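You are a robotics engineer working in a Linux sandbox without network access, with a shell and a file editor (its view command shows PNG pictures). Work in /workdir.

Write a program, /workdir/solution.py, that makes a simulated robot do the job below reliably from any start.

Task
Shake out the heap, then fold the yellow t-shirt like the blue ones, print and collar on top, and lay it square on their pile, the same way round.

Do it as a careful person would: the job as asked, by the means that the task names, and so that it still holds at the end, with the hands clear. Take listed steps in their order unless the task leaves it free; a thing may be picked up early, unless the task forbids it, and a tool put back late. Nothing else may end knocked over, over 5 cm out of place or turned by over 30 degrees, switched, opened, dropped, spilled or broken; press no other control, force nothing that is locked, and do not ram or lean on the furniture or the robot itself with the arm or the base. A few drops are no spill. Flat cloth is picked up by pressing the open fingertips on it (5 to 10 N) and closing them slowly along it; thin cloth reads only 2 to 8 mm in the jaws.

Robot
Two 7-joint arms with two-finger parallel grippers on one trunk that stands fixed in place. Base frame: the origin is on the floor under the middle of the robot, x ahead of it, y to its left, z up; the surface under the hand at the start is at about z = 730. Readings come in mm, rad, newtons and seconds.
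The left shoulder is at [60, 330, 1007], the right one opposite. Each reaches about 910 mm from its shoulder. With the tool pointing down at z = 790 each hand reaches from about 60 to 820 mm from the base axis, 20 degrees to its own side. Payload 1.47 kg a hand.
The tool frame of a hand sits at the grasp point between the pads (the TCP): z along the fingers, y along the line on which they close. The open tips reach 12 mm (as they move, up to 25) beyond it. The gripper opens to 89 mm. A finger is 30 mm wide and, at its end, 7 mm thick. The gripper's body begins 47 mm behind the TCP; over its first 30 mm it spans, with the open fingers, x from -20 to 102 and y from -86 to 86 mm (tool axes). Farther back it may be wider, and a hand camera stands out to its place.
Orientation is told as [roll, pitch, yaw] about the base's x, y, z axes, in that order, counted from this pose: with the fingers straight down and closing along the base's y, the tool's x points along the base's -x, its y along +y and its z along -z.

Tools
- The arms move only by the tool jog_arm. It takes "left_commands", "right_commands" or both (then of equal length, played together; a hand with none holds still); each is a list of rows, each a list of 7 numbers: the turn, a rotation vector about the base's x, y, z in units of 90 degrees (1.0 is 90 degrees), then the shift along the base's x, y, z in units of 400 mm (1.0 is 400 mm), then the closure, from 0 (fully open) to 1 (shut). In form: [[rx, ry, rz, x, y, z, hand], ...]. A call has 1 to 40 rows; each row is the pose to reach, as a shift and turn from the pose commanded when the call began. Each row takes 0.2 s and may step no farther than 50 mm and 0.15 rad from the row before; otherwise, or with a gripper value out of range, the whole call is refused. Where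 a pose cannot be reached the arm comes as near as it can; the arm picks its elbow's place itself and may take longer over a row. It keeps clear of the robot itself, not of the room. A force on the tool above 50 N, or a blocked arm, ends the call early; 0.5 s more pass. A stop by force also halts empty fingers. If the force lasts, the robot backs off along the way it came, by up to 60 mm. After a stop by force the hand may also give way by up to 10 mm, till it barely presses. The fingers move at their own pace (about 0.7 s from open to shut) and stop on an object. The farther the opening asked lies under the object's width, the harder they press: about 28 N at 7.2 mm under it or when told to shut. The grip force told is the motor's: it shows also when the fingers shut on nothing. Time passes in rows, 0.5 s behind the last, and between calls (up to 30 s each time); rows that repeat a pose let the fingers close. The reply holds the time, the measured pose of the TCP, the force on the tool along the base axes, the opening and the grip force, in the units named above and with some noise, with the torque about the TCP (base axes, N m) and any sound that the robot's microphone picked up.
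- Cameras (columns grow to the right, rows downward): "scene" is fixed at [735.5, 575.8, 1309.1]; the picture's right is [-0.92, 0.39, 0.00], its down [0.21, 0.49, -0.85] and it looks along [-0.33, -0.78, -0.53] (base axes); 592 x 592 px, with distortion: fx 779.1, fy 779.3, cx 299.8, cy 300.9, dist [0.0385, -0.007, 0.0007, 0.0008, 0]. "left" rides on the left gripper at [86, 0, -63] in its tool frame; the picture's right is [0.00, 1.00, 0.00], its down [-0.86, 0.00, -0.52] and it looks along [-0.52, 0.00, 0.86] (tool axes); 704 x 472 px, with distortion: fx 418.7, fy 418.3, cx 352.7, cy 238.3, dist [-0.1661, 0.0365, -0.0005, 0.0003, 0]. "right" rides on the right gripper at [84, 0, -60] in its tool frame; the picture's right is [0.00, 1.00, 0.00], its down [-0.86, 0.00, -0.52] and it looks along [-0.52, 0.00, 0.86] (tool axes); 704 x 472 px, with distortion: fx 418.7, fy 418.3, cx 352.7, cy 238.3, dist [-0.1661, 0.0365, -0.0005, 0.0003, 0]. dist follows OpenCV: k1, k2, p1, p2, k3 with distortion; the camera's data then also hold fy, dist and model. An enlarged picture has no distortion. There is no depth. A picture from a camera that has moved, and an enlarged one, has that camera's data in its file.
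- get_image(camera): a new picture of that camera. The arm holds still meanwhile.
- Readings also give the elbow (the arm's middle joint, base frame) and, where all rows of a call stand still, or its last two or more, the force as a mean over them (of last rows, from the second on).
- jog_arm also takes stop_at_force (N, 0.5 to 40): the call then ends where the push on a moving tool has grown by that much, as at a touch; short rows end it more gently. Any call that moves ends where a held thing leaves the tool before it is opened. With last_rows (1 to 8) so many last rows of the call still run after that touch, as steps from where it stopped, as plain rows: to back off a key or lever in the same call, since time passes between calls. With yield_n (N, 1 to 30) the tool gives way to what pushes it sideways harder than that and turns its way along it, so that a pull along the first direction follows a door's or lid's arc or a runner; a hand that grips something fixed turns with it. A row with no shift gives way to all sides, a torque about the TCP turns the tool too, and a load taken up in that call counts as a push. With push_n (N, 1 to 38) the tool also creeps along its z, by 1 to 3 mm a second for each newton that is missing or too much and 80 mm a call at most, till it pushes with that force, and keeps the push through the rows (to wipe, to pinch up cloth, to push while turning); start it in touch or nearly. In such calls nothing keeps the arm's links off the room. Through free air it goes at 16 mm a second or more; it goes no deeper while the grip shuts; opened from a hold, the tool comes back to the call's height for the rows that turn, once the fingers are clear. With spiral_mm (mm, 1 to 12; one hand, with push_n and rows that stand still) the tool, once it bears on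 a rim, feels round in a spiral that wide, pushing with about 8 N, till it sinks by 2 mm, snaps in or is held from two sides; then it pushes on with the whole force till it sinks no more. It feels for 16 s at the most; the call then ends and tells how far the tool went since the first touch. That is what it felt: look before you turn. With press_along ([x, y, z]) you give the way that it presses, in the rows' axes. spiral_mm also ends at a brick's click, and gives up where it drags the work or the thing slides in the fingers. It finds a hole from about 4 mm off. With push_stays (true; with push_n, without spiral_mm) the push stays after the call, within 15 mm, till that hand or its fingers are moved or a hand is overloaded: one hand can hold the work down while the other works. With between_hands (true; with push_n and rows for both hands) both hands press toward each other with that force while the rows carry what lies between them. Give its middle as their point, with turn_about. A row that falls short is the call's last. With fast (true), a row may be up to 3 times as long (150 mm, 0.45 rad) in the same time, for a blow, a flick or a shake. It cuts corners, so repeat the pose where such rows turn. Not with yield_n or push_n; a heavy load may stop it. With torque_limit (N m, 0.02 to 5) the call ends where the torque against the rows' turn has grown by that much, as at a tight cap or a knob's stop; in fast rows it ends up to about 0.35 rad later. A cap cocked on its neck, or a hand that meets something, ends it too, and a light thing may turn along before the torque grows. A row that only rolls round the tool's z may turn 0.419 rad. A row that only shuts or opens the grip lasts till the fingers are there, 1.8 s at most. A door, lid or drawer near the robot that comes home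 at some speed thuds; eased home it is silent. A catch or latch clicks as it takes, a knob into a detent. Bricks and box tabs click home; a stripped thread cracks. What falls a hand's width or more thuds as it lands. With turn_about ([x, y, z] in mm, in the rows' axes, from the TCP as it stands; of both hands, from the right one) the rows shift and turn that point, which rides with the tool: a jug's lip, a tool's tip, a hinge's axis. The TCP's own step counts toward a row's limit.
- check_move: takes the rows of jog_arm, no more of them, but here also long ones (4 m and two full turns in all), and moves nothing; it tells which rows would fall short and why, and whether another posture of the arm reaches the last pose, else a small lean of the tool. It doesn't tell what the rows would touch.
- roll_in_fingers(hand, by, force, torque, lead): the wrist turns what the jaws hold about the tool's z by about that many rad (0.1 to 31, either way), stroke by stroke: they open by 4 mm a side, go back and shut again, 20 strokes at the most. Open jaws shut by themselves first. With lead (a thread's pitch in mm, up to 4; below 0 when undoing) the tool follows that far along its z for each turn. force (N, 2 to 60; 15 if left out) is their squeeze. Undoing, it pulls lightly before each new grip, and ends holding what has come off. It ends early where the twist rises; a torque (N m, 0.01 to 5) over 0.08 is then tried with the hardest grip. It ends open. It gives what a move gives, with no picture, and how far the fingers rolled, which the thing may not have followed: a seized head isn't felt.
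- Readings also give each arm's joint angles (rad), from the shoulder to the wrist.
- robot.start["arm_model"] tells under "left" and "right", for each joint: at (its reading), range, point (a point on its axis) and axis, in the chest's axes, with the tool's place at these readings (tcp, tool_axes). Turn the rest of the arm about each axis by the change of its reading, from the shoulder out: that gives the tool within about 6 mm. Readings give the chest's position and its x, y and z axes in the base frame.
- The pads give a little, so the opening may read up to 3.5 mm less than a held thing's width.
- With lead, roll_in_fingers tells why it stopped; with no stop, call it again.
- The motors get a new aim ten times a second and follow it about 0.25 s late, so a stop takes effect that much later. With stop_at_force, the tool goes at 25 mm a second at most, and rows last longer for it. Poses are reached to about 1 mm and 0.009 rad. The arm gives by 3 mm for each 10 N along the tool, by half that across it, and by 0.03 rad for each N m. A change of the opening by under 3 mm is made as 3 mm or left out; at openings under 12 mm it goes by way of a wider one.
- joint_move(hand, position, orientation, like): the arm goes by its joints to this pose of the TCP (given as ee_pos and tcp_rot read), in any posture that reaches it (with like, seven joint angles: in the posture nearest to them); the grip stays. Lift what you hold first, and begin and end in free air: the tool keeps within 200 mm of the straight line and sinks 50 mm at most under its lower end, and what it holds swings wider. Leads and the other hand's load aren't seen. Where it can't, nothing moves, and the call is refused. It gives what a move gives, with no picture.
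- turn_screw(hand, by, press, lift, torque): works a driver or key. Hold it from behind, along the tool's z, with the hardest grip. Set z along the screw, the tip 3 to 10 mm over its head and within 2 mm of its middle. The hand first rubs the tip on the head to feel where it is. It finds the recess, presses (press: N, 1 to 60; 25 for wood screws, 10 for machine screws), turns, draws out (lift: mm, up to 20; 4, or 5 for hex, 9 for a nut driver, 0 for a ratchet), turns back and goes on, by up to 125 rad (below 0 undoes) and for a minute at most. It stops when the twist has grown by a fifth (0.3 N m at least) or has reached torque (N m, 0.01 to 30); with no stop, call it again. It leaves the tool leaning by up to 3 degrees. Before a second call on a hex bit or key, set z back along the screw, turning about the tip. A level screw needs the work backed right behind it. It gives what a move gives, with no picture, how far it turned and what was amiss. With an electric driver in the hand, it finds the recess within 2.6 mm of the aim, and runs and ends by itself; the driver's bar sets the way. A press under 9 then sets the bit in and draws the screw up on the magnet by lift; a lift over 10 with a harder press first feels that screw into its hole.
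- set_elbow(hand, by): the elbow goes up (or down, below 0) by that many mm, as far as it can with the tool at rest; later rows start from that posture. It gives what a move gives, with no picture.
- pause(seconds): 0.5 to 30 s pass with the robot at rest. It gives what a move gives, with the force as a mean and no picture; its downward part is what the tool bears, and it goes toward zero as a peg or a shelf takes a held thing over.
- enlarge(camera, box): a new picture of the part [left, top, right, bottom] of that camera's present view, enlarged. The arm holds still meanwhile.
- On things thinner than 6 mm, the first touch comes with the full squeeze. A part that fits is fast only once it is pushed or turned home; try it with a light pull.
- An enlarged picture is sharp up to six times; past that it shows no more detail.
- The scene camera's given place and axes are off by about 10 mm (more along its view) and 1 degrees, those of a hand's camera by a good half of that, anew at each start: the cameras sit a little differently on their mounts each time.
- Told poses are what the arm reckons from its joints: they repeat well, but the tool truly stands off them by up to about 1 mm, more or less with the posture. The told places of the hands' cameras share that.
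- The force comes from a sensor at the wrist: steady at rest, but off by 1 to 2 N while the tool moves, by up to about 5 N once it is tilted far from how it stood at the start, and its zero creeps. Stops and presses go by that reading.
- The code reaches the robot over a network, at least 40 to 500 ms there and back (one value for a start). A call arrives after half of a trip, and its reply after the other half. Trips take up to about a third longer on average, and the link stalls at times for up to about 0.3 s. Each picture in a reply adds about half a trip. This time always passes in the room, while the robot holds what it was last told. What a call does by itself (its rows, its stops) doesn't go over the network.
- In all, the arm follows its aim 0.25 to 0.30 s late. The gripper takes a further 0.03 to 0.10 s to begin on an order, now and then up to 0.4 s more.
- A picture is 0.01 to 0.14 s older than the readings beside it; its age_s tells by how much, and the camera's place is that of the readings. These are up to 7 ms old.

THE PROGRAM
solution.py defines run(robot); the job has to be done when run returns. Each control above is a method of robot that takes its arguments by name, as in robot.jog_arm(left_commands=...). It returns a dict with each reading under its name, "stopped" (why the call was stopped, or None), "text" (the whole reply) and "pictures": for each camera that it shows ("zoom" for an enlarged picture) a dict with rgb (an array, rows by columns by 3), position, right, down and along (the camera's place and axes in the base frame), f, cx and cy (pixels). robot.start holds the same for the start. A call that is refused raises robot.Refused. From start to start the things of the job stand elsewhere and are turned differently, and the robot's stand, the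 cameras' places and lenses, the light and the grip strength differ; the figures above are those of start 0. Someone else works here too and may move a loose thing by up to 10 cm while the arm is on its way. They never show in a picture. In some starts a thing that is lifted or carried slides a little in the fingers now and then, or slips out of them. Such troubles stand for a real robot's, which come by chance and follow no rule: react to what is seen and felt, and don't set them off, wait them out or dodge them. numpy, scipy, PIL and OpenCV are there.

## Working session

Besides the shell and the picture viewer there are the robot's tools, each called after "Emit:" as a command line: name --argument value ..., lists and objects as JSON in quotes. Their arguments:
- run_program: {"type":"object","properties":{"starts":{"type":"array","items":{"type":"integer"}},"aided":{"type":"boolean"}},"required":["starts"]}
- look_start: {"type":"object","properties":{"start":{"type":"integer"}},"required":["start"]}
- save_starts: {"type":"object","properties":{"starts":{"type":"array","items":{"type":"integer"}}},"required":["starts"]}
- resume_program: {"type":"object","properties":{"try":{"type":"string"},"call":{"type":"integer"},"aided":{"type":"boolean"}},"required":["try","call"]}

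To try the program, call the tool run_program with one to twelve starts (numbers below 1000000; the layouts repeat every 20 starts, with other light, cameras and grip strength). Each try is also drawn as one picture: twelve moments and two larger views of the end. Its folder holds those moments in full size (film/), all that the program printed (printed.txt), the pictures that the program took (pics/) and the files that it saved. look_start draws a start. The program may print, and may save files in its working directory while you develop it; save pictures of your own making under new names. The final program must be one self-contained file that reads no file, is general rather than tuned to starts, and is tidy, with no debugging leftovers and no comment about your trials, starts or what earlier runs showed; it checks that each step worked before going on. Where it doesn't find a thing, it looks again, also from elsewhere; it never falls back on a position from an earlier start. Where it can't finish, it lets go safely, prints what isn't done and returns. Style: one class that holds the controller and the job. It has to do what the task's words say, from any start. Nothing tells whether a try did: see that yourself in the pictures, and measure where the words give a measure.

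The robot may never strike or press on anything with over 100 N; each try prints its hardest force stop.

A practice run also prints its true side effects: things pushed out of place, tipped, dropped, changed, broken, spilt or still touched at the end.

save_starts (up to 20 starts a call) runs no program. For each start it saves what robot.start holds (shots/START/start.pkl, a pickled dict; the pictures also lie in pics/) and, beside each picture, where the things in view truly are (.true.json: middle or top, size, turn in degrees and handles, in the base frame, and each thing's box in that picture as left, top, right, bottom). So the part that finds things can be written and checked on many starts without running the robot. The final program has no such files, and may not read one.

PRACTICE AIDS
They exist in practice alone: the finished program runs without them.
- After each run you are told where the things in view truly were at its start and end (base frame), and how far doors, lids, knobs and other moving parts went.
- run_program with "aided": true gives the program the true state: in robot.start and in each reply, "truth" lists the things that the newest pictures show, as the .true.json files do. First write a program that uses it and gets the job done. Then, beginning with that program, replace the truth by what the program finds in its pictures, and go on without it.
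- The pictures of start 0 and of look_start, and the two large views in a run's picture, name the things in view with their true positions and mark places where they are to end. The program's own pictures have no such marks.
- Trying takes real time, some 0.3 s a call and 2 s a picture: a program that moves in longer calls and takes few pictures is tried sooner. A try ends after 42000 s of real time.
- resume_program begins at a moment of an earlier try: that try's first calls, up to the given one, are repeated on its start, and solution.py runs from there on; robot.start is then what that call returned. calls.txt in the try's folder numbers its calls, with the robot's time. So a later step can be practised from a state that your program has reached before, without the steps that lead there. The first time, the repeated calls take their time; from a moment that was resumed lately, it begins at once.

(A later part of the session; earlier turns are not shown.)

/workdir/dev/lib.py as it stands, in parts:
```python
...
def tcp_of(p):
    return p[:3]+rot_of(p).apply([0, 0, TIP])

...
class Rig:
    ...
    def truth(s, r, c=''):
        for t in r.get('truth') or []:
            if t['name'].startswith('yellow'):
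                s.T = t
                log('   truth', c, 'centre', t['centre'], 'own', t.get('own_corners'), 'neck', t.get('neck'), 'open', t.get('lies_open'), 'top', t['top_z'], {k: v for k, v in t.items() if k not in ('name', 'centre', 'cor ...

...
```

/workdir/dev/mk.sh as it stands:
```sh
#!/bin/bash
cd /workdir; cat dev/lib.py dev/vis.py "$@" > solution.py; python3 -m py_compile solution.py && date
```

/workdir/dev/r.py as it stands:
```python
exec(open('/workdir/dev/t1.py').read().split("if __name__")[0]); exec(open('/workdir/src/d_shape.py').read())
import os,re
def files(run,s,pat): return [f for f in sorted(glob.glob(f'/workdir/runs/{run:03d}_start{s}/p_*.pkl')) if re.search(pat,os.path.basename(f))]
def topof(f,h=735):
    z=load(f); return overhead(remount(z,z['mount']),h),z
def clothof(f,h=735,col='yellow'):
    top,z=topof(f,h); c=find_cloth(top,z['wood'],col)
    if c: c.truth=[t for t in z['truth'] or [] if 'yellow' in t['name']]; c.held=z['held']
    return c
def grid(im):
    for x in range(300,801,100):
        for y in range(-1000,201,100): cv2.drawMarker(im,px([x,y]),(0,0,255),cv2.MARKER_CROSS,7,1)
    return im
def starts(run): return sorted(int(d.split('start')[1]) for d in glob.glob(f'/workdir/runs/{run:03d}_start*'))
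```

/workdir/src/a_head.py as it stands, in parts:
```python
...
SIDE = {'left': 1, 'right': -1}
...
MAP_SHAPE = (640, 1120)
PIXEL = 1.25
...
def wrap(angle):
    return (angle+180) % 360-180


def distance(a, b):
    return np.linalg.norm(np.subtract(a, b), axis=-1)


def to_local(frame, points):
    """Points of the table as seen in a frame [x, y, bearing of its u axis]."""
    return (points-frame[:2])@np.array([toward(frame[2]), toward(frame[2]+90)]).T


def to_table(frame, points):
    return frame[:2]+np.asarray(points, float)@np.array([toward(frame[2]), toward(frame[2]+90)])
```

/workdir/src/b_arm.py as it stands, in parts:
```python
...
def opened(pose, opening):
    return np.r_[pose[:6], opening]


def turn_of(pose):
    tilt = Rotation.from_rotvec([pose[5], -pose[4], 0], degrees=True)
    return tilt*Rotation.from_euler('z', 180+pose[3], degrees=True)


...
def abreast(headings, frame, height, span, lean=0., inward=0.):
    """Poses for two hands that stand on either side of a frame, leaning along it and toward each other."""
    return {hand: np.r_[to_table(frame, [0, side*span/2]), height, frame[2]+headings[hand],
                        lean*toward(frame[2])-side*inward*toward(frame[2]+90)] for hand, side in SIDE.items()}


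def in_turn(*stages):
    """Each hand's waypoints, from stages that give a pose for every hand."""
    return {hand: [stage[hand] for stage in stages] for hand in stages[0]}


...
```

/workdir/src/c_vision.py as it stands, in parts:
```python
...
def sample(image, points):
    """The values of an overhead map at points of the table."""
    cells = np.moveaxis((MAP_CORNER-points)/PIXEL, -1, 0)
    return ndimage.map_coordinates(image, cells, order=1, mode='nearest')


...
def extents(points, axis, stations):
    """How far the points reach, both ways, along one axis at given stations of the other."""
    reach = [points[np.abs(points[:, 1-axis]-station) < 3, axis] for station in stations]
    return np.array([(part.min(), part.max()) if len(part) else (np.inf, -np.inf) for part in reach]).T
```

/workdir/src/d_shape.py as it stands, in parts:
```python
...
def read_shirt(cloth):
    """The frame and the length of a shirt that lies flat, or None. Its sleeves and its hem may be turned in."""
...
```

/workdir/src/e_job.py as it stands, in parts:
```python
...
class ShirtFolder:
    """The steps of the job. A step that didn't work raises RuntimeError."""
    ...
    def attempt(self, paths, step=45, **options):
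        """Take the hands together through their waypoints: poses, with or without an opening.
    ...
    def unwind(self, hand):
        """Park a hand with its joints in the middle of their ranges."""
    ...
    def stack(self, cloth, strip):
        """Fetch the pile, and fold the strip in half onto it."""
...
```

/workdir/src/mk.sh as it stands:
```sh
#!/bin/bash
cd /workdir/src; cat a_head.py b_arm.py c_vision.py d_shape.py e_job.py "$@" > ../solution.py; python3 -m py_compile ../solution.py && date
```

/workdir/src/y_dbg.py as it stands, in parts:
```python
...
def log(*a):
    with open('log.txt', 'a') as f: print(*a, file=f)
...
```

```bash
cd /workdir/dev; cat t20.py; cat t1.py | head -30; grep -n -B8 -A6 'TROUBLE' ../runs/016_start10/log.txt | cut -c1-330 | tail -42
```

```text
exec(open('/workdir/dev/r.py').read())
exec(open('/workdir/src/b_arm.py').read()); from itertools import takewhile; exec(open('/workdir/src/e_job.py').read())
from multiprocessing import Pool
class J(ShirtFolder):
    def __init__(s): s.moves=['shaken','laid']
    def draw_back(s,*a): return 'D'
    def smooth_hem(s,*a): return 'S'
    def open_further(s,*a): return '-'
def one(a):
    run,s=a; out=[]
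    for k,f in enumerate(files(run,s,'zoom_lay_flat')):
        c=clothof(f)
        if c.area<100000 or len(c.printed)<60: continue
        m=J().next_move(c); sh=read_shirt(c); out.append(f"#{k}{m() if m else 'F'}"+(f'({sh.length:.0f},{sh.shortest:.0f})' if sh else ''))
    return f'{run} {s}: '+' '.join(out)
for o in Pool(2).map(one,[(int(r),s) for r in sys.argv[1:] for s in starts(int(r))]): print(o)
import sys,glob,pickle,time
exec(open('/workdir/src/a_head.py').read()); exec(open('/workdir/src/c_vision.py').read())
np.set_printoptions(precision=1, suppress=True, linewidth=200)
def load(f): return pickle.load(open(f,'rb'))
def sheet(ims,cols,name,scale=1.0):
    h=max(i.shape[0] for i in ims); w=max(i.shape[1] for i in ims)
    ims=[np.pad(i,((0,h-i.shape[0]),(0,w-i.shape[1]),(0,0))) for i in ims]; ims+=[np.zeros_like(ims[0])]*(-len(ims)%cols)
    im=np.vstack([np.hstack(ims[r:r+cols]) for r in range(0,len(ims),cols)])
    if scale!=1: im=cv2.resize(im,None,fx=scale,fy=scale,interpolation=cv2.INTER_AREA)
    cv2.imwrite(f'/workdir/v/{name}.png',im[:,:,::-1])
def px(p): return tuple(int(round(c)) for c in ((MAP_CORNER-np.asarray(p)[:2])/PIXEL)[::-1])
def crop(im,t='',x1=810,x0=270,y1=130,y0=-490):
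    (c0,r0),(c1,r1)=px([x1,y1]),px([x0,y0]); im=np.ascontiguousarray(im[r0:r1,c0:c1]); cv2.putText(im,str(t),(5,28),0,1,(255,0,0),2); return im
def old(s,nm):
    p=load(glob.glob(f'/workdir/runs/005_start{s}/p_*_{nm}.pkl')[0]); z=load(glob.glob(f'/workdir/runs/005_start{s}/z_*_{nm}.pkl')[0])
    wood=table_colour(overhead(remount(p,p['mount']),735))
    return find_cloth(overhead(remount(z,z['mount']),735),wood,'yellow')
def draw(c):
    im=c.top.copy(); cs=find_corners(c); st=find_stitching(c)
    for p,s in zip(c.edge,st): cv2.circle(im,px(p),2 if s else 0,(255,0,0) if s else (0,0,0),-1)
    for k in cs: cv2.circle(im,px(k.tip),7,(0,0,255),2)
    for L,a,b in find_hems(c,cs,st): cv2.line(im,px(a.tip),px(b.tip),(0,255,0),2); cv2.putText(im,f'{L:.0f}',px((a.tip+b.tip)/2),0,.8,(0,90,0),2)
    return im
if __name__=='__main__':
    ims=[]
    for s in (0,1,2,3,4,5,6,8,9,14,15,17):
        for nm in ('a3','a4','a5'):
            if (s in (6,9,14,8) and nm=='a5') or (s,nm)==(8,'a4'): continue
            t=time.process_time(); c=old(s,nm); ims.append(crop(draw(c),f'{s} {nm} {c.area/1480:.0f}'))
    print(time.process_time()-t)
24-[56.7 real 1258] jog shake n=11 L [ 409.7  -52.7 1242.7] w4.8 F[0.5, -3.1, 0.0] q[ 0.9  0.   0.1  1.3 -0.4  1.5  2.6] R [ 410.4 -337.1 1242.2] w4.8 F[0.1, 2.6, -0.1] q[ 0.3 -0.7 -0.2  2.  -0.2  1.4 -1.3] stopped in row 5 (right hand): the force on the tool changed by as much as was asked; the commanded pose now lies on the ro
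25-[61.7 real 1639] jog fling n=20 L [344.6 -61.  765.1] w4.5 F[0.2, -0.3, 0.5] q[ 0.7  0.4  0.2  2.2 -0.1  0.6  2.7] R [ 344.7 -329.   765.5] w4.5 F[1.2, 0.7, 2.8] q[ 0.3 -0.1 -0.3  2.9 -0.1  0.4 -1.4]
26-[63.2 real 1692] jog let_go n=3 L [345.7 -62.8 843.8] w32.4 F[0.3, 0.0, -0.2] q[ 0.7  0.2  0.2  2.1 -0.1  0.8  2.6] R [ 345.  -328.2  841.9] w31.5 F[0.1, 0.1, -0.1] q[ 0.3 -0.4 -0.3  2.8 -0.2  0.7 -1.3]
27-MOVE shaken
28-[66.0 real 1699] jog retire n=10 L [ 399.8  380.5 1073.9] w88.8 F[0.1, 0.0, -0.2] q[ 0.4 -0.5 -0.4  2.2 -0.2  1.4  1.3] R [ 478.5 -170.1 1354.3] w88.8 F[0.1, 0.2, 0.0] q[ 0.  -0.2  0.3  1.3 -0.1  1.6  0.4]
29-   pic 17 zoom lay_flat call 37 open 0.71
30-SPREAD False [344.0, -340.0, 741.0, -39.0, 37.0, -30.0] [684.0, -268.0, 736.0, 117.0, -11.0, 21.0]
31-[70.9 real 1715] jog pinch n=9 L [ 333.4 -299.8  906.3] w41.7 F[-0.4, -1.0, 1.2] q[ 1.1  0.5  0.1  1.8 -1.3  0.4  1.7] R [ 688.4 -275.7  899.4] w42.3 F[0.2, 0.0, 1.4] q[ 2.5 -1.2 -1.9  1.  -0.7  1.6 -1.7] left hand out of reach, approached as far as the arm can: row 7 (row 7: the arm would meet the other arm; short by 31.0 mm
32:TROUBLE a move was stopped
33-[72.3 real 1719] jog put_down n=3 L [ 333.1 -299.2  954.2] w44.7 F[0.4, -0.1, 0.3] q[ 1.1  0.4  0.2  1.8 -1.1  0.5  1.5] R [ 686.5 -275.9  948.3] w45.3 F[0.3, -0.3, -0.2] q[ 2.5 -1.1 -1.8  1.  -0.7  1.6 -1.7]
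34-[76.0 real 1729] jog retire n=13 L [ 399.9  379.6 1074.7] w88.8 F[-0.2, -0.1, 0.0] q[ 0.7 -0.6 -0.6  2.2 -0.3  1.5  1.4] R [ 478.5 -169.6 1353.2] w88.8 F[0.0, 0.2, 0.1] q[ 1.4 -0.3 -0.7  1.3 -0.5  1.6  0.6]
35-   pic 19 zoom lay_flat call 42 open 0.71
36-SPREAD False [342.0, -72.0, 730.0, -58.0, 0.0, -0.0] [340.0, -335.0, 730.0, 67.0, 0.0, 0.0]
37-[80.1 real 1742] jog pinch n=9 L [342.1 -71.5 798.8] w41.7 F[0.0, 0.1, 0.1] q[ 1.5  0.4 -0.5  2.1  0.3  0.7 -0.3] R [ 339.1 -335.6  799.7] w41.7 F[0.2, -0.1, -0.3] q[ 1.2 -1.3 -1.4  2.8 -1.3  1.3 -0.3]
38-[88.3 real 2216] jog pinch n=7 L [341.8 -72.1 761.9] w6.9 F[0.3, -0.7, 0.0] q[ 1.4  0.5 -0.5  2.1  0.3  0.6 -0.3] R [ 340.3 -336.   762.2] w3.9 F[0.3, 0.9, 0.2] q[ 1.3 -1.2 -1.6  2.8 -1.4  1.3 -0.3]
--
72-[179.1 real 4411] jog pinch n=7 L [399.7  -6.7 764.5] w4.8 F[0.3, -0.4, 0.1] q[ 0.   0.5  0.8  2.3 -1.   0.5  1.4] R [747.6 -69.4 764.9] w4.5 F[0.3, -0.4, -0.1] q[ 0.7  1.1 -0.5  1.2  0.4  0.7  0.4]
73-[181.3 real 4475] jog fold_side n=5 L [ 378.4 -144.9  906.6] w4.5 F[0.6, -0.5, -0.1] q[ 0.2  0.5  1.   1.8 -0.7  1.   1.3] R [ 735.6 -208.2  908.2] w4.5 F[0.1, -0.5, -0.5] q[ 0.6  0.7 -0.5  1.5  0.3  0.8  0.2]
74-[183.6 real 4546] jog fold_side n=8 L [394.  -15.6 766.8] w4.5 F[0.3, -0.4, 0.1] q[ 0.   0.5  0.8  2.3 -1.   0.5  1.4] R [751.6 -79.6 767.5] w4.5 F[0.4, -0.6, 0.0] q[ 0.7  1.1 -0.5  1.2  0.4  0.7  0.4]
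75-[185.2 real 4576] jog let_go n=3 L [394.9 -16.4 847. ] w27.6 F[0.1, -0.2, -0.3] q[-0.2  0.3  1.   2.3 -0.6  0.6  1.2] R [750.5 -80.  847.5] w28.5 F[0.4, -0.5, 0.1] q[ 0.7  0.9 -0.5  1.2  0.3  0.8  0.4]
76-[187.8 real 4582] jog retire n=9 L [ 399.6  380.7 1073.7] w88.8 F[0.0, -0.2, 0.0] q[-0.7 -0.5  0.4  2.2  0.2  1.4  0.9] R [ 478.7 -170.3 1353.8] w88.8 F[0.2, -0.4, -0.7] q[ 1.1 -0.2 -0.5  1.3 -0.4  1.6  0.5]
77-   pic 30 zoom fold_sides call 82 open 0.65
78-SIDE 1 [ 794.4 -147.1  173. ] [41. 78.] [412.  90.]
79-[191.9 real 4595] jog pinch n=7 L [ 375.7 -163.9  901.8] w32.1 F[0.4, -0.6, -0.2] q[-1.3 -0.6  2.2  1.8  0.4  0.9  0.7] R [ 746.2 -219.2  894.2] w32.4 F[0.7, -1.7, -2.0] q[ 0.4  0.7 -0.3  1.3  0.2  1.   0.2] left hand out of reach, approached as far as the arm can: row 5 (row 5: the arm would meet the other arm; short by 25.0
80:TROUBLE a move was stopped
81-[194.0 real 4599] jog put_down n=3 L [ 377.6 -162.1  909.9] w44.7 F[0.1, -0.3, -0.3] q[-1.3 -0.6  2.2  1.8  0.4  0.9  0.7] R [ 746.9 -218.6  920.7] w44.4 F[0.4, -0.3, -0.4] q[ 0.4  0.7 -0.3  1.3  0.2  1.   0.2] left hand out of reach, approached as far as the arm can: row 2 (row 2: the arm would meet the other arm; short by 1
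82-[198.2 real 4610] jog retire n=10 L [ 400.1  379.7 1074.1] w88.5 F[0.0, -0.2, -0.3] q[-2.   0.8  2.3  2.1 -0.6  1.6  1.7] R [ 450.  -249.5 1124.6] w88.8 F[0.3, -0.7, -0.5] q[ 0.5 -0.3 -0.3  1.8 -0.1  1.5  0.3]
83-[202.0 real 4618] jog unwind n=0 L [ 399.8  379.7 1074. ] w88.5 F[-0.1, -0.3, 0.5] q[-0.  -0.5 -0.1  2.2 -0.   1.4  1.1]
84-[203.3 real 4621] jog retire n=3 L [ 400.2  380.1 1073.9] w88.5 F[0.1, -0.2, 0.3] q[-0.  -0.5 -0.1  2.2 -0.   1.4  1.1] R [ 449.5 -250.9 1124. ] w88.8 F[0.3, -0.5, -0.6] q[ 0.5 -0.3 -0.3  1.9 -0.1  1.5  0.3]
```

```bash
cd /workdir/dev; cat dry6.py; cat mock.py | head -120; cat dry5.py
```

```text
src=open('/workdir/dev/dry5.py').read(); exec(src[:src.index('def one(st)')])
def one(a):
    x,y,th=a; out=[]
    m=Mock(3,[f'/workdir/runs/005_start0/p_0{i}_v{i}.pkl' for i in range(4)]); m.last=m.start['pictures']['scene']
    m.say=lambda t: out.append(t[5:70])
    spy=Spy(m); job=spy.job=T(spy); job.wood=WOOD
    for hand in SIDE: job.unwind(hand)
    job.true=np.array([480,-780,0.]); job.pile=job.find_pile(job.true)
    f=np.r_[np.array([x,y])+437*toward(th),th+180]
    job.seq=[synth(f,SHIRT),synth(f,ONE(-1)),synth(f,STRIP)]
    try: job.fold_sides(job.look_at_work())
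    except Exception as e: out.append(repr(e))
    return a,len(out),min([float(v) for v in re.findall(r'float64\((-?[\d.]+)',' '.join(out))],default=None),[o for o in out if 'near' not in o][:2]
from multiprocessing import Pool
for r in Pool(2).map(one,[(x,y,th) for x in (275,335,365,385) for y in (-150,-95,-50) for th in (-20,-8,4)]):
    if r[1]: print(r)
import sys; sys.path.insert(0,'/workdir/dev')
import numpy as np, pickle, glob, os
from scipy.spatial.transform import Rotation as Rot
from kin import Arm, R0
class Refused(Exception): pass
def segdist(a,b,c,d):
    t=np.linspace(0,1,12)[:,None]
    return np.linalg.norm((a+t*(b-a))[:,None]-(c+t*(d-c))[None],axis=2).min()
class Mock:
    Refused=Refused
    def __init__(s,start,pics,truth=None):
        s.start=pickle.load(open(f'/workdir/shots/{start}/start.pkl','rb'))
        s.A={h:Arm(s.start['arm_model'][h]) for h in ('left','right')}
        s.q={h:s.A[h].at.copy() for h in s.A}; s.g={h:0. for h in s.A}
        s.cmd={h:s.A[h].fk(s.q[h]) for h in s.A}
        s.t=0; s.pics=pics; s.n=0; s.truth=truth; s.calls=0; s.last=None
    def say(s,t):
        s.said=getattr(s,'said',[])
        if s.calls not in s.said and len(s.said)<8: s.said.append(s.calls); print(t[:120])
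    def reply(s,text='',stopped=None,**kw):
        s.calls+=1; s.t+=0.3
        r={'time_s':s.t,'text':text,'stopped':stopped,'pictures':{},'truth':s.truth}
        for h in s.A:
            p,R=s.A[h].fk(s.q[h])
            r.update({h+'_ee_pos':p.tolist(),h+'_tcp_rot':Rot.from_matrix(R@R0).as_euler('xyz').tolist(),h+'_force':[0,0,0],h+'_gripper_width':max(5,89*(1-s.g[h])),h+'_finger_force':28*(s.g[h]>.99),h+'_joint angles':s.q[h].tolist()})
        r.update(kw); return r
    def solve(s,h,p,R):
        A=s.A[h]; q=s.q[h].copy()
        for it in range(25):
            a,B,pts,axs=A.fk(q,True)
            e=np.r_[p-a,300*Rot.from_matrix(R@B.T).as_rotvec()]
            if np.linalg.norm(e)<0.3 and it>0: break
            J=np.vstack([np.cross(axs,a-pts).T,300*axs.T])
            Jp=J.T@np.linalg.inv(J@J.T+25*np.eye(6))
            dq=Jp@e
            if it==0: dq+=(np.eye(7)-Jp@J)@(np.array([0,0,-q[2],0,0,0,0])*0.1)
            q=np.clip(q+dq*min(1,0.3/max(abs(dq).max(),1e-9)),A.rng[:,0],A.rng[:,1]); q[3]=max(q[3],0.45)
        if np.linalg.norm(e)>4: return np.linalg.norm(e)
        s.q[h]=q; return np.linalg.norm(e)
    def links(s,h):
        p,R,pts,_=s.A[h].fk(s.q[h],True)
        return [(pts[0],pts[3],55,'upper'),(pts[3],pts[4],48,'fore'),(pts[4],pts[6],48,'wrist'),(pts[6]-R[:,2]*30,p-R[:,2]*60,45,'hand'),(p-R[:,2]*55+R[:,1]*50,p-R[:,2]*55-R[:,1]*50,22,'knuckles'),(p-R[:,2]*62+R[:,0]*86,p-R[:,2]*120+R[:,0]*30,18,'cam'),(p,p-R[:,2]*50,18,'fingers')]
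    def jog_arm(s,left_commands=None,right_commands=None,fast=False,**kw):
        C={h:np.array(c,float) for h,c in (('left',left_commands),('right',right_commands)) if c is not None}
        n=len(next(iter(C.values()))); assert all(len(c)==n for c in C.values()) and 1<=n<=40
        assert not (fast and ('push_n' in kw or 'yield_n' in kw))
        base=dict(s.cmd); text=''
        for i in range(n):
            for h,c in C.items():
                prev=c[i-1] if i else np.zeros(7)
                d=np.linalg.norm(c[i,3:6]-prev[3:6])*400; a=(Rot.from_rotvec(c[i,:3]*np.pi/2)*Rot.from_rotvec(prev[:3]*np.pi/2).inv()).magnitude()
                if d>50*(3 if fast else 1) or a>.15*(3 if fast else 1) or not 0<=c[i,6]<=1: raise Refused(f'row {i} {h} {d} {a} {c[i,6]}')
                p=base[h][0]+c[i,3:6]*400; R=Rot.from_rotvec(c[i,:3]*np.pi/2).as_matrix()@base[h][1]
                q0=s.q[h]; e=s.solve(h,p,R); s.cmd[h]=(p,R); s.g[h]=c[i,6]
                if e>4: s.say(f'MOCK call {s.calls} row {i} {h} short by {e:.0f} at {p.round()} q {s.q[h].round(1)}')
                low=min(min(a[2],b[2])-r for a,b,r,nm in s.links(h) if nm!='fingers')
                if low<733: s.say(f'MOCK call {s.calls} row {i} {h} body low {low:.0f}')
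            gap=min((segdist(a,b,c,d)-r-t,n1,n2) for a,b,r,n1 in s.links('left') for c,d,t,n2 in s.links('right'))
            if gap[0]<15: s.say(f'MOCK call {s.calls} row {i} arms near {gap}')
            s.t+=0.2
            if 'stop_at_force' in kw:
                if len(C)==2 and i>=3:
                    s.t+=.5; return s.reply(stopped='force')
        s.t+=.5
        return s.reply(text)
    def joint_move(s,hand,position,orientation,like=None):
        R=Rot.from_euler('xyz',orientation).as_matrix()@R0
        s.q[hand],e=s.A[hand].ik(np.array(position),R,np.array(like if like is not None else s.q[hand]),w=0.3)
        assert e<3,e
        s.cmd[hand]=s.A[hand].fk(s.q[hand]); s.t+=3.5
        return s.reply()
    def pause(s,seconds): s.t+=seconds; return s.reply()
    def get_image(s,camera):
        if camera!='right': return s.reply(pictures={camera:s.start['pictures'][camera]})
        p=pickle.load(open(s.pics[min(s.n,len(s.pics)-1)],'rb')); s.n+=1; s.last=p
        s.truth=p.get('truth')
        return s.reply(pictures={camera:p})
    def enlarge(s,camera,box):
        assert box[2]>box[0] and box[3]>box[1]
        return s.reply(pictures={'zoom':s.last})
def go(start,pics):
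    os.makedirs('/tmp/mock',exist_ok=True); os.chdir('/tmp/mock'); open('log.txt','w')
    ns={}; exec(compile(open('/workdir/solution.py').read(),'solution.py','exec'),ns)
    m=Mock(start,pics); ns['run'](m); print('mock ended',round(m.t,1),'s',m.calls,'calls')
import sys; sys.path.insert(0,'/workdir/dev')
from mock import *
import cv2, json, time, re, traceback
os.makedirs('/tmp/mock',exist_ok=True); os.chdir('/tmp/mock'); open('log.txt','w')
exec(compile(open('/workdir/solution.py').read(),'solution.py','exec'))
WOOD = np.array([170., 150, 110])
def cell(p): return np.int32(((MAP_CORNER-p)/PIXEL)[..., ::-1].round())
def synth(frame, poly, colour='yellow', face=True):
    top = np.full(MAP_SHAPE+(3,), WOOD, np.uint8)
    cv2.fillPoly(top, [cell(to_table(frame, poly))], (190, 150, 40) if colour=='yellow' else (30,50,150))
    if face: cv2.circle(top, tuple(map(int,cell(to_table(frame,[141,-35])))), 18, (200,40,120), -1)
    c=find_cloth(top, WOOD, colour); return c
w,h=88,82
ONE=lambda s: np.array([(8,0),(0,48),(30,w),(437,h)]+[(u,-v) for u,v in HALF_SHIRT[:0:-1]], float)*[1,s]
STRIP=np.array([(8,0),(0,48),(20,w),(437,h),(437,-h),(20,-w),(0,-48)], float)
PACK=np.array([(8,0),(0,48),(10,w),(216,w),(216,-w),(10,-w),(0,-48)], float)
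def clothof(f,h=735):
    z=pickle.load(open(f,'rb')); return find_cloth(overhead(remount(z,z['mount']),h),z['wood'],'yellow')
Base=globals().get('Trial',ShirtFolder)
class T(Base):
    MOST_FOLDS=2
    def holds(s,h): return s.opening[h]==0
    def look(s,colour,height,views):
        s.retire(views[0]); who=sys._getframe(1).f_code.co_name
        top=np.r_[to_table(s.true,[108,0]),s.true[2]+180]
        if colour=='blue': return synth(top,PACK,'blue')
        if who=='inspect': return synth(top+np.r_[s.errs.pop(0),0,0],PACK)
        if who=='return_pile': return synth(top,PACK)
        c=s.seq.pop(0)
        return synth(top,PACK) if c is None else c
    def slide_board(s,a,b): super().slide_board(a,b); s.true=np.array(b,float)
    def front_faces_away(s,m): super().front_faces_away(m); return s.away.pop(0)
    def put_down(s): print('put_down', traceback.format_exc().strip().split('\n')[-1]); super().put_down()
def one(st):
    m=Mock(st,[f'/workdir/runs/005_start0/p_0{i}_v{i}.pkl' for i in range(4)]); m.last=m.start['pictures']['scene']
    m.say=lambda t,m=m,seen=set():(m.calls in seen) or (seen.add(m.calls),print(st,t[:130],[f.name for f in traceback.extract_stack() if f.filename=='solution.py'][-9:-4]))
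    spy=Spy(m); job=spy.job=T(spy); job.wood=WOOD
    for hand in SIDE: job.unwind(hand)
    rng=np.random.default_rng(st)
    job.true=np.array([480,-780,rng.uniform(-30,30)]); job.pile=job.find_pile(job.true); print(st,'pile',job.pile.frame,job.pile.size,job.pile.emblem)
    def laid(x=325,e=1):
        th=-10+e*rng.uniform(-9,9); return np.r_[np.array([x,-100])+e*rng.uniform(-1,1,2)*[3,25]+437*toward(th),th+180]
    f1=laid(); f2=np.r_[np.array([520,20])-437*toward(80),80]; f3=laid(365); f4=laid(279); f5=laid(290); f6=laid(230)
    seq=lambda f:[synth(f,SHIRT),synth(f,ONE(-1)),synth(f,STRIP),synth(f,STRIP)]
    heap=clothof(sorted(glob.glob(f'/workdir/runs/015_start{[3,0,12,5,1,4][st%6]}/p_*zoom_lay_flat.pkl'))[0])
    job.seq=[heap,synth(f1,SHIRT,face=False),synth(f2,SHIRT),synth(f3,np.minimum(SHIRT,[395,999])),synth(f5,np.minimum(SHIRT,[415,999])),synth(f6,np.minimum(SHIRT,[380,999]))]+seq(f3)+[None,heap]+seq(f4)
    job.away=[False,True,True]; job.errs=[35,5]; job.k=0; job.SWEEP=SWEEPS[st%4] if 'SWEEPS' in globals() else None
    global find_hem
    def find_hem(cloth,corners):
        if cloth.area<120000: return None
        e=to_table(fit_shirt(cloth),[[437,158],[437,-158]]); return set(distance(np.array([c.tip for c in corners])[:,None],e).argmin(0))
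    job.get_ready=job.measure_pile=lambda:None
    job.run(); print(st,job.moves,round(m.t),'s',m.calls,'calls')
from multiprocessing import Pool
Pool(2).map(one,list(map(int,sys.argv[1:])))
```

```bash
cd /workdir/src; cp e_job.py ../dev/e_job_016.py; cp d_shape.py ../dev/d_shape_016.py; cat > x_span.py <<'EOF'

def run(robot):
    job = ShirtFolder(robot)
    for hand in SIDE: job.unwind(hand)
    def check(stage):
        commands = {}
        for hand, pose in stage.items():
            now = job.pose(hand)
            commands[hand+'_commands'] = [[*(turn_of(pose)*turn_of(now).inv()).as_rotvec(degrees=True)/90, *(tcp_of(pose)-tcp_of(now))/400, 0.4]]
        return robot.check_move(**commands)['text'].replace('\n', ' | ')
    first = True
    for frame, z, lean in (((515, -100, 0), 733, 0), ((520, -130, -18), 733, 0), ((560, -320, 8), 1030, 35), ((350, -330, 8), 796, 0)):
        frame = np.array(frame, float)
        ok = job.attempt(in_turn(*2*[abreast(job.FACING, frame, max(z, 900), 120, lean, 14)]), 100)
        print(frame, ok)
        for span in (90, 70, 50):
            out = []
            for inward in (4, 8, 12, 16, 20, 25):
                t = check(abreast(job.FACING, frame, z, span, lean, inward))
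                if first: print(t); first = False
                m = __import__('re').findall(r'short by ([\d.]+)', t)
                out.append(f"{inward}:{','.join(m) if m else 'ok'}")
            print('  span', span, *out)
    print(t)
EOF
./mk.sh x_span.py
```

```text
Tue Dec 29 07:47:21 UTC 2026
```

Emit:
run_program --starts '[3]' --aided true

```text
start 3: the program ran to its end; ended at 35 s after 78 calls; force stops 0; side effects: none; picture: runs/017_start3/film.png
truly, at the start (base frame, mm): yellow t-shirt middle [516.0, -151.0, 757.0], its own corners (two of the hem, then the upper outer ends) [[506.0, -145.0, 731.0], [537.0, -195.0, 731.0], [557.0, -230.0, 732.0], [469.0, -71.0, 731.0]], the middle of its top edge [507.0, -258.0, 733.0], 24% lying open
truly, at the end (base frame, mm): yellow t-shirt middle [516.0, -151.0, 757.0], its own corners (two of the hem, then the upper outer ends) [[506.0, -145.0, 731.0], [537.0, -195.0, 731.0], [557.0, -230.0, 732.0], [469.0, -71.0, 731.0]], the middle of its top edge [507.0, -258.0, 733.0], 24% lying open; shirt board middle [492.0, -709.0, 735.0], turned -109.0 degrees
[ 515. -100.    0.] True
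every row is in reach
  span 90 4:ok 8:ok 12:ok 16:ok 20:ok 25:ok
  span 70 4:ok 8:ok 12:ok 16:ok 20:ok 25:ok
  span 50 4:ok 8:ok 12:ok 16:ok 20:ok 25:ok
[ 520. -130.  -18.] True
  span 90 4:ok 8:ok 12:ok 16:ok 20:ok 25:ok
  span 70 4:ok 8:ok 12:ok 16:ok 20:ok 25:ok
  span 50 4:ok 8:ok 12:ok 16:ok 20:ok 25:ok
[ 560. -320.    8.] True
  span 90 4:5.0 8:ok 12:ok 16:ok 20:ok 25:ok
  span 70 4:11.0 8:4.0 12:ok 16:ok 20:ok 25:ok
  span 50 4:17.0 8:10.0 12:ok 16:ok 20:ok 25:ok
[ 350. -330.    8.] True
  span 90 4:ok 8:ok 12:ok 16:ok 20:ok 25:ok
  span 70 4:ok 8:ok 12:ok 16:ok 20:ok 25:ok
  span 50 4:ok 8:ok 12:ok 16:ok 20:ok 25:ok
every row is in reach
```

```bash
cd /workdir/src; cat > x_span.py <<'EOF'

def run(robot):
    job = ShirtFolder(robot)
    for hand in SIDE: job.unwind(hand)
    for frame, z, lean in (((515, -100, 0), 850, 0), ((520, -130, -18), 850, 0), ((560, -320, 8), 1030, 35), ((350, -330, 8), 850, 0)):
        frame = np.array(frame, float)
        ok = job.attempt(in_turn(*2*[abreast(job.FACING, frame, max(z, 900), 120, lean, 14)]), 100)
        print(frame, ok)
        for inward in (4, 8, 12, 16, 22):
            job.attempt({h: [opened(p, 52), p] for h, p in abreast(job.FACING, frame, z, 150, lean, inward).items()}, 45)
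            job.attempt(in_turn(*2*[abreast(job.FACING, frame, z, 40, lean, inward)]), 15)
            t = [l for l in job.state['text'].split('\n') if 'reach' in l or 'stopped' in l]
            print('  inward', inward, 'span', distance(job.pose('left')[:3], job.pose('right')[:3]).round(), np.round(job.state['left_force']), t[0][:130] if t and inward == 4 else len(t))
            job.attempt(in_turn(abreast(job.FACING, frame, z, 150, lean, inward)), 45)
EOF
./mk.sh x_span.py
```

```text
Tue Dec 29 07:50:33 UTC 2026
```

Emit:
run_program --starts '[3]' --aided true

```text
start 3: the program ran to its end; ended at 105 s after 66 calls; force stops 0; side effects: none; picture: runs/018_start3/film.png
truly, at the start (base frame, mm): yellow t-shirt middle [516.0, -151.0, 757.0], its own corners (two of the hem, then the upper outer ends) [[506.0, -145.0, 731.0], [537.0, -195.0, 731.0], [557.0, -230.0, 732.0], [469.0, -71.0, 731.0]], the middle of its top edge [507.0, -258.0, 733.0], 24% lying open
truly, at the end (base frame, mm): yellow t-shirt middle [516.0, -151.0, 757.0], its own corners (two of the hem, then the upper outer ends) [[506.0, -145.0, 731.0], [537.0, -195.0, 731.0], [557.0, -230.0, 732.0], [469.0, -71.0, 731.0]], the middle of its top edge [507.0, -258.0, 733.0], 24% lying open; shirt board middle [492.0, -709.0, 735.0], turned -109.0 degrees
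[ 515. -100.    0.] True
  inward 4 span 93.0 [ 0.  1. -0.] stopped in row 5 (left hand): the arm was blocked (hand on the other arm); the commanded pose is now the measured one
  inward 8 span 66.0 [-3. 25.  3.] 0
  inward 12 span 55.0 [-2. 15.  2.] 0
  inward 16 span 43.0 [0. 5. 0.] 0
  inward 22 span 40.0 [ 0.  0. -0.] 0
[ 520. -130.  -18.] True
  inward 4 span 93.0 [ 0.  1. -1.] stopped in row 5 (left hand): the arm was blocked (hand on the other arm); the commanded pose is now the measured one
  inward 8 span 68.0 [ 7. 24.  0.] 0
  inward 12 span 56.0 [ 3. 15.  0.] 0
  inward 16 span 44.0 [1. 5. 1.] 0
  inward 22 span 40.0 [0. 0. 0.] 0
[ 560. -320.    8.] True
  inward 4 span 52.0 [-6. 17.  0.] 0
  inward 8 span 46.0 [-5. 12. -0.] 0
  inward 12 span 44.0 [-3.  8.  0.] 0
  inward 16 span 41.0 [-1.  3.  0.] 0
  inward 22 span 40.0 [ 0.  0. -0.] 0
[ 350. -330.    8.] True
  inward 4 span 73.0 [-13.  42.  -9.] left hand out of reach, approached as far as the arm can: row 4 (row 4: the arm would meet the other arm; short by 14.0 mm and 0.0
  inward 8 span 58.0 [-12.  40.  -6.] 0
  inward 12 span 49.0 [-6. 23.  4.] 0
  inward 16 span 42.0 [-2.  8.  2.] 0
  inward 22 span 40.0 [ 0. -0. -0.] 0
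```

```bash
cd /workdir/dev; cat > t23.py <<'EOF'
exec(open('/workdir/dev/r.py').read())
from multiprocessing import Pool
def collar(local):
    tips=[]
    for side in (-1,1):
        part=local[(side*local[:,1]>20)&(side*local[:,1]<85)&(local[:,0]<60)]
        if not len(part): return np.nan,np.nan
        tips.append(part[(part[:,0]-0.1*np.abs(part[:,1])).argmin()])
    return np.mean(tips,0)[1], tips[1][1]-tips[0][1]
def wrinkles(c,fr):
    shade=np.log(c.top[...,:2].sum(2,dtype=np.float32)+10)
    pr=np.zeros(MAP_SHAPE,np.uint8)
    g=np.stack(np.meshgrid(np.arange(40,415,3.),np.arange(-135,136,3.),indexing='ij'),-1).reshape(-1,2)
    keep=~((g[:,0]<90)&(np.abs(g[:,1])<75))&~((g[:,0]<250)&(g[:,0]>85)&(g[:,1]>-80)&(g[:,1]<85))&~((g[:,0]<200)&(np.abs(g[:,1])>118))
    d=cv2.GaussianBlur(shade,(0,0),3/PIXEL)-cv2.GaussianBlur(shade,(0,0),8/PIXEL)
    v=np.abs(sample(d,to_table(fr,g[keep])))
    return np.percentile(v,95)*1000,(v>0.03).mean()*100
def one(a):
    run,s=a; out=[]
    P=open(f'/workdir/runs/{run:03d}_start{s}/printed.txt').read(); m=re.findall(r"\['.*\]",P); moves=['start']+(eval(m[-1]) if m else ['?']*30)
    fs=files(run,s,'zoom_lay_flat')
    for k,f in enumerate(fs):
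        c=clothof(f)
        if c.area<105000 or len(c.printed)<60: continue
        sh=read_shirt(c)
        if not sh: continue
        fr=sh.frame; local=to_local(fr,c.edge); t=c.truth[0]; own=to_local(fr,np.array(t['own_corners'])[:,:2]); z=np.array(t['own_corners'])[:,2]-730
        lo,hi=extents(local,1,np.arange(220,401,20)); _,hem=extents(local,0,np.arange(-135,136,15))
        cv,cw=collar(local); n=to_local(fr,np.array(t['neck'][:2]))
        w=wrinkles(c,fr)
        out.append(f"{run} {s:2d} #{k} {moves[k] if k<len(moves) else '?':10s}{'F' if k==len(fs)-1 else ' '} turn{wrap(fr[2]-180):5.0f} x{to_table(fr,[417,0])[0]:4.0f} w{(hi-lo).min():4.0f} {np.median(hi-lo):4.0f} hem{hem.min():4.0f} {np.median(hem):4.0f} tilt{hem[-2]-hem[1]:4.0f} collar{cv:4.0f}/{cw:3.0f} neck{n[1]:4.0f} wr{w[0]:4.0f} {w[1]:4.1f} own {own[0,0]:.0f},{own[0,1]:.0f},{z[0]:.0f} {own[1,0]:.0f},{own[1,1]:.0f},{z[1]:.0f}")
    return out
if __name__=='__main__':
  for o in Pool(2).map(one,[(int(r),s) for r in sys.argv[1:] for s in starts(int(r))]):
    for l in o: print(l)
EOF
python3 t23.py 15 16
```

```text
15  0 #7 laid        turn   -2 x 333 w 251  304 hem 387  407 tilt  17 collar  11/ 92 neck  11 wr  93 29.4 own 342,-119,14 388,106,27
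15  0 #8 smoothed  F turn   -3 x 302 w 301  310 hem 418  421 tilt -13 collar   8/ 93 neck   7 wr  38  7.6 own 440,-157,7 413,116,28
15  1 #3 laid        turn  -12 x 328 w 271  302 hem 395  415 tilt -35 collar  -8/ 96 neck  -6 wr  72 20.0 own 435,-139,15 388,165,18
15  1 #4 smoothed    turn  -11 x 251 w  89  302 hem 367  379 tilt -38 collar   4/ 93 neck   5 wr 253 20.5 own 426,-159,8 380,144,-44
15  1 #8 laid        turn   -7 x 339 w 291  299 hem 416  425 tilt -19 collar -15/ 98 neck -17 wr  44 10.9 own 434,-145,9 423,158,9
15  3 #2 laid        turn   -5 x 339 w 269  304 hem 395  410 tilt   6 collar   5/ 82 neck   5 wr 119 34.2 own 358,-133,37 384,113,28
15  3 #3 smoothed  F turn   -5 x 306 w 302  308 hem 419  419 tilt  -7 collar   8/ 81 neck   6 wr  89 21.1 own 435,-147,28 416,114,26
15  4 #2 laid        turn   -2 x 335 w 250  304 hem 374  405 tilt  14 collar   6/ 89 neck  -0 wr  88 21.5 own 336,-122,16 386,113,31
15  4 #3 smoothed    turn    0 x 298 w 296  305 hem 416  417 tilt  -8 collar   8/ 88 neck   1 wr  65 15.6 own 432,-145,29 417,116,26
15  4 #7 laid        turn   -7 x 334 w 269  303 hem 387  409 tilt   9 collar  -5/100 neck  -7 wr 105 32.4 own 353,-103,23 365,125,26
15  4 #8 smoothed    turn   -7 x 294 w 290  299 hem 417  419 tilt  -7 collar  -3/100 neck  -7 wr  66 16.0 own 440,-125,12 428,121,12
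15  4 #10 laid        turn   -4 x 325 w 254  299 hem 391  405 tilt   7 collar   6/101 neck   2 wr 101 31.7 own 349,-113,21 378,114,32
15  4 #11 smoothed    turn   -6 x 280 w 289  304 hem 406  419 tilt -15 collar   7/ 99 neck   2 wr  85 17.5 own 435,-151,21 397,107,30
15  5 #2 laid        turn    6 x 345 w 215  309 hem 381  401 tilt  29 collar   8/ 83 neck  -1 wr  70 18.3 own 328,-112,25 401,131,20
15  5 #3 laid        turn   -0 x 319 w 244  315 hem 383  425 tilt  40 collar   3/ 92 neck  -3 wr  85 14.0 own 333,-119,18 427,142,14
15  5 #4 smoothed  F turn   -1 x 315 w 308  312 hem 429  431 tilt -12 collar   2/ 94 neck  -4 wr  28  4.2 own 450,-145,7 432,149,12
15  6 #2 laid      F turn   -4 x 364 w 277  303 hem 403  434 tilt  19 collar   6/ 91 neck  -0 wr 111 23.7 own 372,-128,26 409,124,21
15  7 #2 laid        turn   -6 x 325 w 216  301 hem 365  401 tilt   7 collar   5/ 92 neck   5 wr 109 31.4 own 338,-135,20 354,112,29
15  7 #3 smoothed    turn   -7 x 295 w 291  305 hem 412  416 tilt -16 collar   3/ 87 neck   3 wr  51 12.9 own 428,-141,15 403,115,37
15  7 #9 laid        turn   -3 x 331 w 243  305 hem 388  404 tilt  13 collar  -1/100 neck  -2 wr  83 22.3 own 339,-120,16 382,142,34
15  7 #10 smoothed    turn   -7 x 252 w 142  301 hem 369  398 tilt -30 collar   2/100 neck   1 wr 220 23.3 own 363,-105,22 391,143,-59
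15  7 #11 laid      F turn  -11 x 299 w 252  305 hem 394  426 tilt  32 collar   5/101 neck   4 wr 112 16.1 own 370,-120,24 431,130,7
15 12 #8 laid        turn   -7 x 357 w 295  299 hem 429  430 tilt   4 collar  -6/100 neck  -8 wr  72 15.4 own 431,-143,14 434,131,2
15 13 #2 laid        turn   -4 x 333 w 248  301 hem 386  406 tilt  14 collar   8/ 89 neck   3 wr 130 32.4 own 347,-116,13 376,133,26
15 13 #3 smoothed  F turn   -5 x 305 w 297  313 hem 418  429 tilt -19 collar  11/ 87 neck   4 wr  37  7.4 own 440,-149,11 424,131,27
15 16 #5 shaken      turn  -77 x 437 w 294  305 hem 397  436 tilt   4 collar   7/104 neck   7 wr  66 18.1 own 437,-158,8 426,98,15
15 16 #6 laid      F turn  -10 x 355 w 300  307 hem 434  437 tilt   4 collar  -5/102 neck  -6 wr  41 10.5 own 442,-159,3 426,122,9
15 23 #2 laid        turn   -3 x 322 w 180  300 hem 351  401 tilt   3 collar  17/ 96 neck  13 wr 109 29.4 own 333,-123,26 354,111,27
15 23 #3 smoothed    turn   -4 x 242 w-inf  301 hem 362  380 tilt -24 collar  16/ 92 neck  11 wr 215 27.9 own 415,-161,-29 405,114,-45
15 23 #6 laid        turn   -2 x 329 w 256  301 hem 385  407 tilt   5 collar   9/103 neck   6 wr 106 31.1 own 353,-112,24 366,105,15
15 23 #7 smoothed    turn   -4 x 286 w 282  301 hem 388  412 tilt -17 collar  11/101 neck   7 wr  81 22.7 own 437,-145,23 402,93,32
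15 23 #9 laid        turn   -6 x 334 w 253  289 hem 334  403 tilt   5 collar   4/101 neck   3 wr 156 39.7 own 361,-132,27 372,90,31
15 23 #10 laid        turn   -8 x 315 w  48  299 hem 376  394 tilt   4 collar  -4/ 94 neck  -4 wr 118 35.1 own 386,-143,38 384,105,41
15 23 #11 laid        turn   -6 x 320 w 285  298 hem 395  397 tilt   6 collar   5/101 neck   3 wr 118 28.7 own 390,-150,35 387,113,6
15 23 #12 smoothed    turn  -10 x 274 w 290  300 hem 396  416 tilt -48 collar  -7/ 98 neck  -9 wr 106 19.1 own 451,-114,9 387,134,3
15 27 #3 laid      F turn  -10 x 323 w 282  298 hem 409  429 tilt -13 collar   6/ 97 neck   3 wr  77 21.2 own 422,-160,9 402,130,24
16  1 #2 laid        turn    2 x 403 w 274  303 hem 401  423 tilt  21 collar  10/ 81 neck  14 wr  85 16.5 own 361,-125,23 420,125,20
16  1 #3 laid        turn   -2 x 338 w 277  308 hem 401  415 tilt  31 collar  18/ 91 neck  14 wr  87 19.0 own 387,-133,36 430,124,21
16  1 #4 smoothed    turn   -3 x 230 w-inf  312 hem 356  364 tilt -14 collar  14/ 85 neck   9 wr 381 26.2 own 377,-161,-57 366,135,-79
16  1 #6 laid      F turn  -11 x 359 w 313  315 hem 434  435 tilt  -1 collar  -3/ 96 neck  -5 wr  26  3.3 own 444,-159,2 435,154,13
16  2 #6 laid        turn   -3 x 376 w 273  308 hem 393  432 tilt  18 collar  -1/101 neck  -2 wr  95 24.5 own 344,-124,9 424,124,21
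16  2 #7 smoothed  F turn   -0 x 333 w 313  315 hem 436  436 tilt  -1 collar   0/ 99 neck  -2 wr  30  5.1 own 431,-157,19 438,148,15
16  3 #2 laid        turn   -3 x 381 w 269  307 hem 389  411 tilt  12 collar  11/ 96 neck  10 wr 102 31.8 own 357,-141,29 401,118,25
16  3 #3 smoothed  F turn   -8 x 356 w 311  316 hem 435  437 tilt   2 collar  12/ 94 neck   9 wr  26  3.3 own 435,-162,6 435,144,10
16  4 #2 laid        turn    5 x 339 w 225  292 hem 352  410 tilt  25 collar   7/ 92 neck   3 wr 129 30.9 own 332,-131,24 408,99,11
16  4 #4 laid        turn   -5 x 317 w 215  299 hem 356  402 tilt  17 collar   4/ 91 neck   5 wr 121 30.3 own 336,-133,32 388,106,27
16  4 #5 smoothed  F turn   -5 x 309 w 293  300 hem 420  436 tilt  -7 collar   5/ 91 neck   4 wr  40  8.7 own 432,-153,14 421,119,12
16  7 #2 laid        turn    2 x 372 w 233  311 hem 382  403 tilt  23 collar  11/ 85 neck   5 wr  62 15.4 own 330,-119,18 395,135,26
16  7 #3 laid        turn   -3 x 321 w 227  319 hem 382  402 tilt  26 collar   9/ 90 neck   6 wr  73 15.4 own 339,-127,27 397,141,17
16  7 #4 smoothed    turn   -5 x 236 w-inf  315 hem 358  371 tilt -24 collar  15/ 90 neck  10 wr 333 23.2 own 403,-151,-41 373,131,-67
16  7 #6 laid      F turn  -12 x 363 w 311  319 hem 437  437 tilt   0 collar  -2/101 neck  -5 wr  18  0.6 own 446,-161,3 434,153,12
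16  9 #3 laid      F turn  -10 x 359 w 303  311 hem 435  436 tilt   2 collar   0/ 87 neck  -2 wr  20  1.4 own 438,-154,2 441,145,2
16 10 #4 laid        turn   -9 x 352 w-inf  307 hem 378  389 tilt  -6 collar  19/122 neck   6 wr 103 29.9 own 333,-120,20 357,109,33
16 10 #5 smoothed    turn   -7 x 260 w 244  303 hem 377  409 tilt -29 collar   9/ 96 neck   4 wr 169 18.0 own 425,-155,-15 406,99,-31
16 10 #6 drawn backF turn   -7 x 381 w 294  308 hem 430  436 tilt  -2 collar   9/101 neck   7 wr  79 22.1 own 433,-155,11 425,109,6
16 11 #2 laid        turn   -6 x 386 w 280  304 hem 402  430 tilt   1 collar   8/ 91 neck   4 wr  69 17.3 own 370,-130,25 393,124,21
16 11 #3 smoothed  F turn   -7 x 328 w 303  312 hem 433  435 tilt  -5 collar   8/ 90 neck   3 wr  31  5.3 own 434,-140,16 438,140,13
16 14 #3 laid        turn   -9 x 348 w 282  304 hem 378  429 tilt  -6 collar   5/ 90 neck  -5 wr  41  8.4 own 439,-164,2 420,100,4
16 14 #4 smoothed    turn   -4 x 249 w  13  298 hem 357  381 tilt -19 collar  10/ 86 neck   2 wr 237 24.8 own 405,-162,-27 375,103,-43
16 14 #6 laid      F turn  -14 x 363 w 290  305 hem 433  434 tilt  -3 collar  -7/ 99 neck -15 wr  29  4.5 own 453,-149,3 440,134,2
16 15 #3 laid      F turn   -8 x 356 w 299  303 hem 432  433 tilt   6 collar  -1/ 96 neck  -5 wr  29  4.8 own 438,-163,7 443,131,2
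16 18 #2 laid        turn   -5 x 369 w 260  302 hem 389  402 tilt   9 collar   5/ 86 neck  -0 wr  90 21.6 own 341,-120,11 379,127,23
16 18 #3 smoothed    turn   -7 x 264 w 168  320 hem 386  399 tilt -29 collar   5/ 85 neck   0 wr 192 12.7 own 438,-156,3 408,134,-44
16 18 #4 drawn backF turn   -7 x 375 w 304  313 hem 427  435 tilt  -6 collar  -1/ 98 neck  -4 wr  77 14.3 own 432,-154,13 423,151,16
16 19 #2 laid        turn   -6 x 353 w  60  292 hem 328  395 tilt   8 collar  -1/ 86 neck   8 wr 126 36.0 own 335,-126,14 348,118,24
16 19 #3 smoothed    turn   -8 x 285 w 280  294 hem 364  410 tilt -14 collar   2/ 75 neck   9 wr 148 25.3 own 387,-157,12 358,114,27
16 19 #4 drawn back  turn  -10 x 369 w 129  293 hem 352  396 tilt -27 collar -13/ 96 neck -13 wr 128 31.2 own 382,-151,12 338,116,28
16 19 #5 smoothed  F turn   -8 x 316 w 290  300 hem 403  423 tilt -16 collar   3/ 98 neck   3 wr  59 14.5 own 404,-157,20 386,126,23
```

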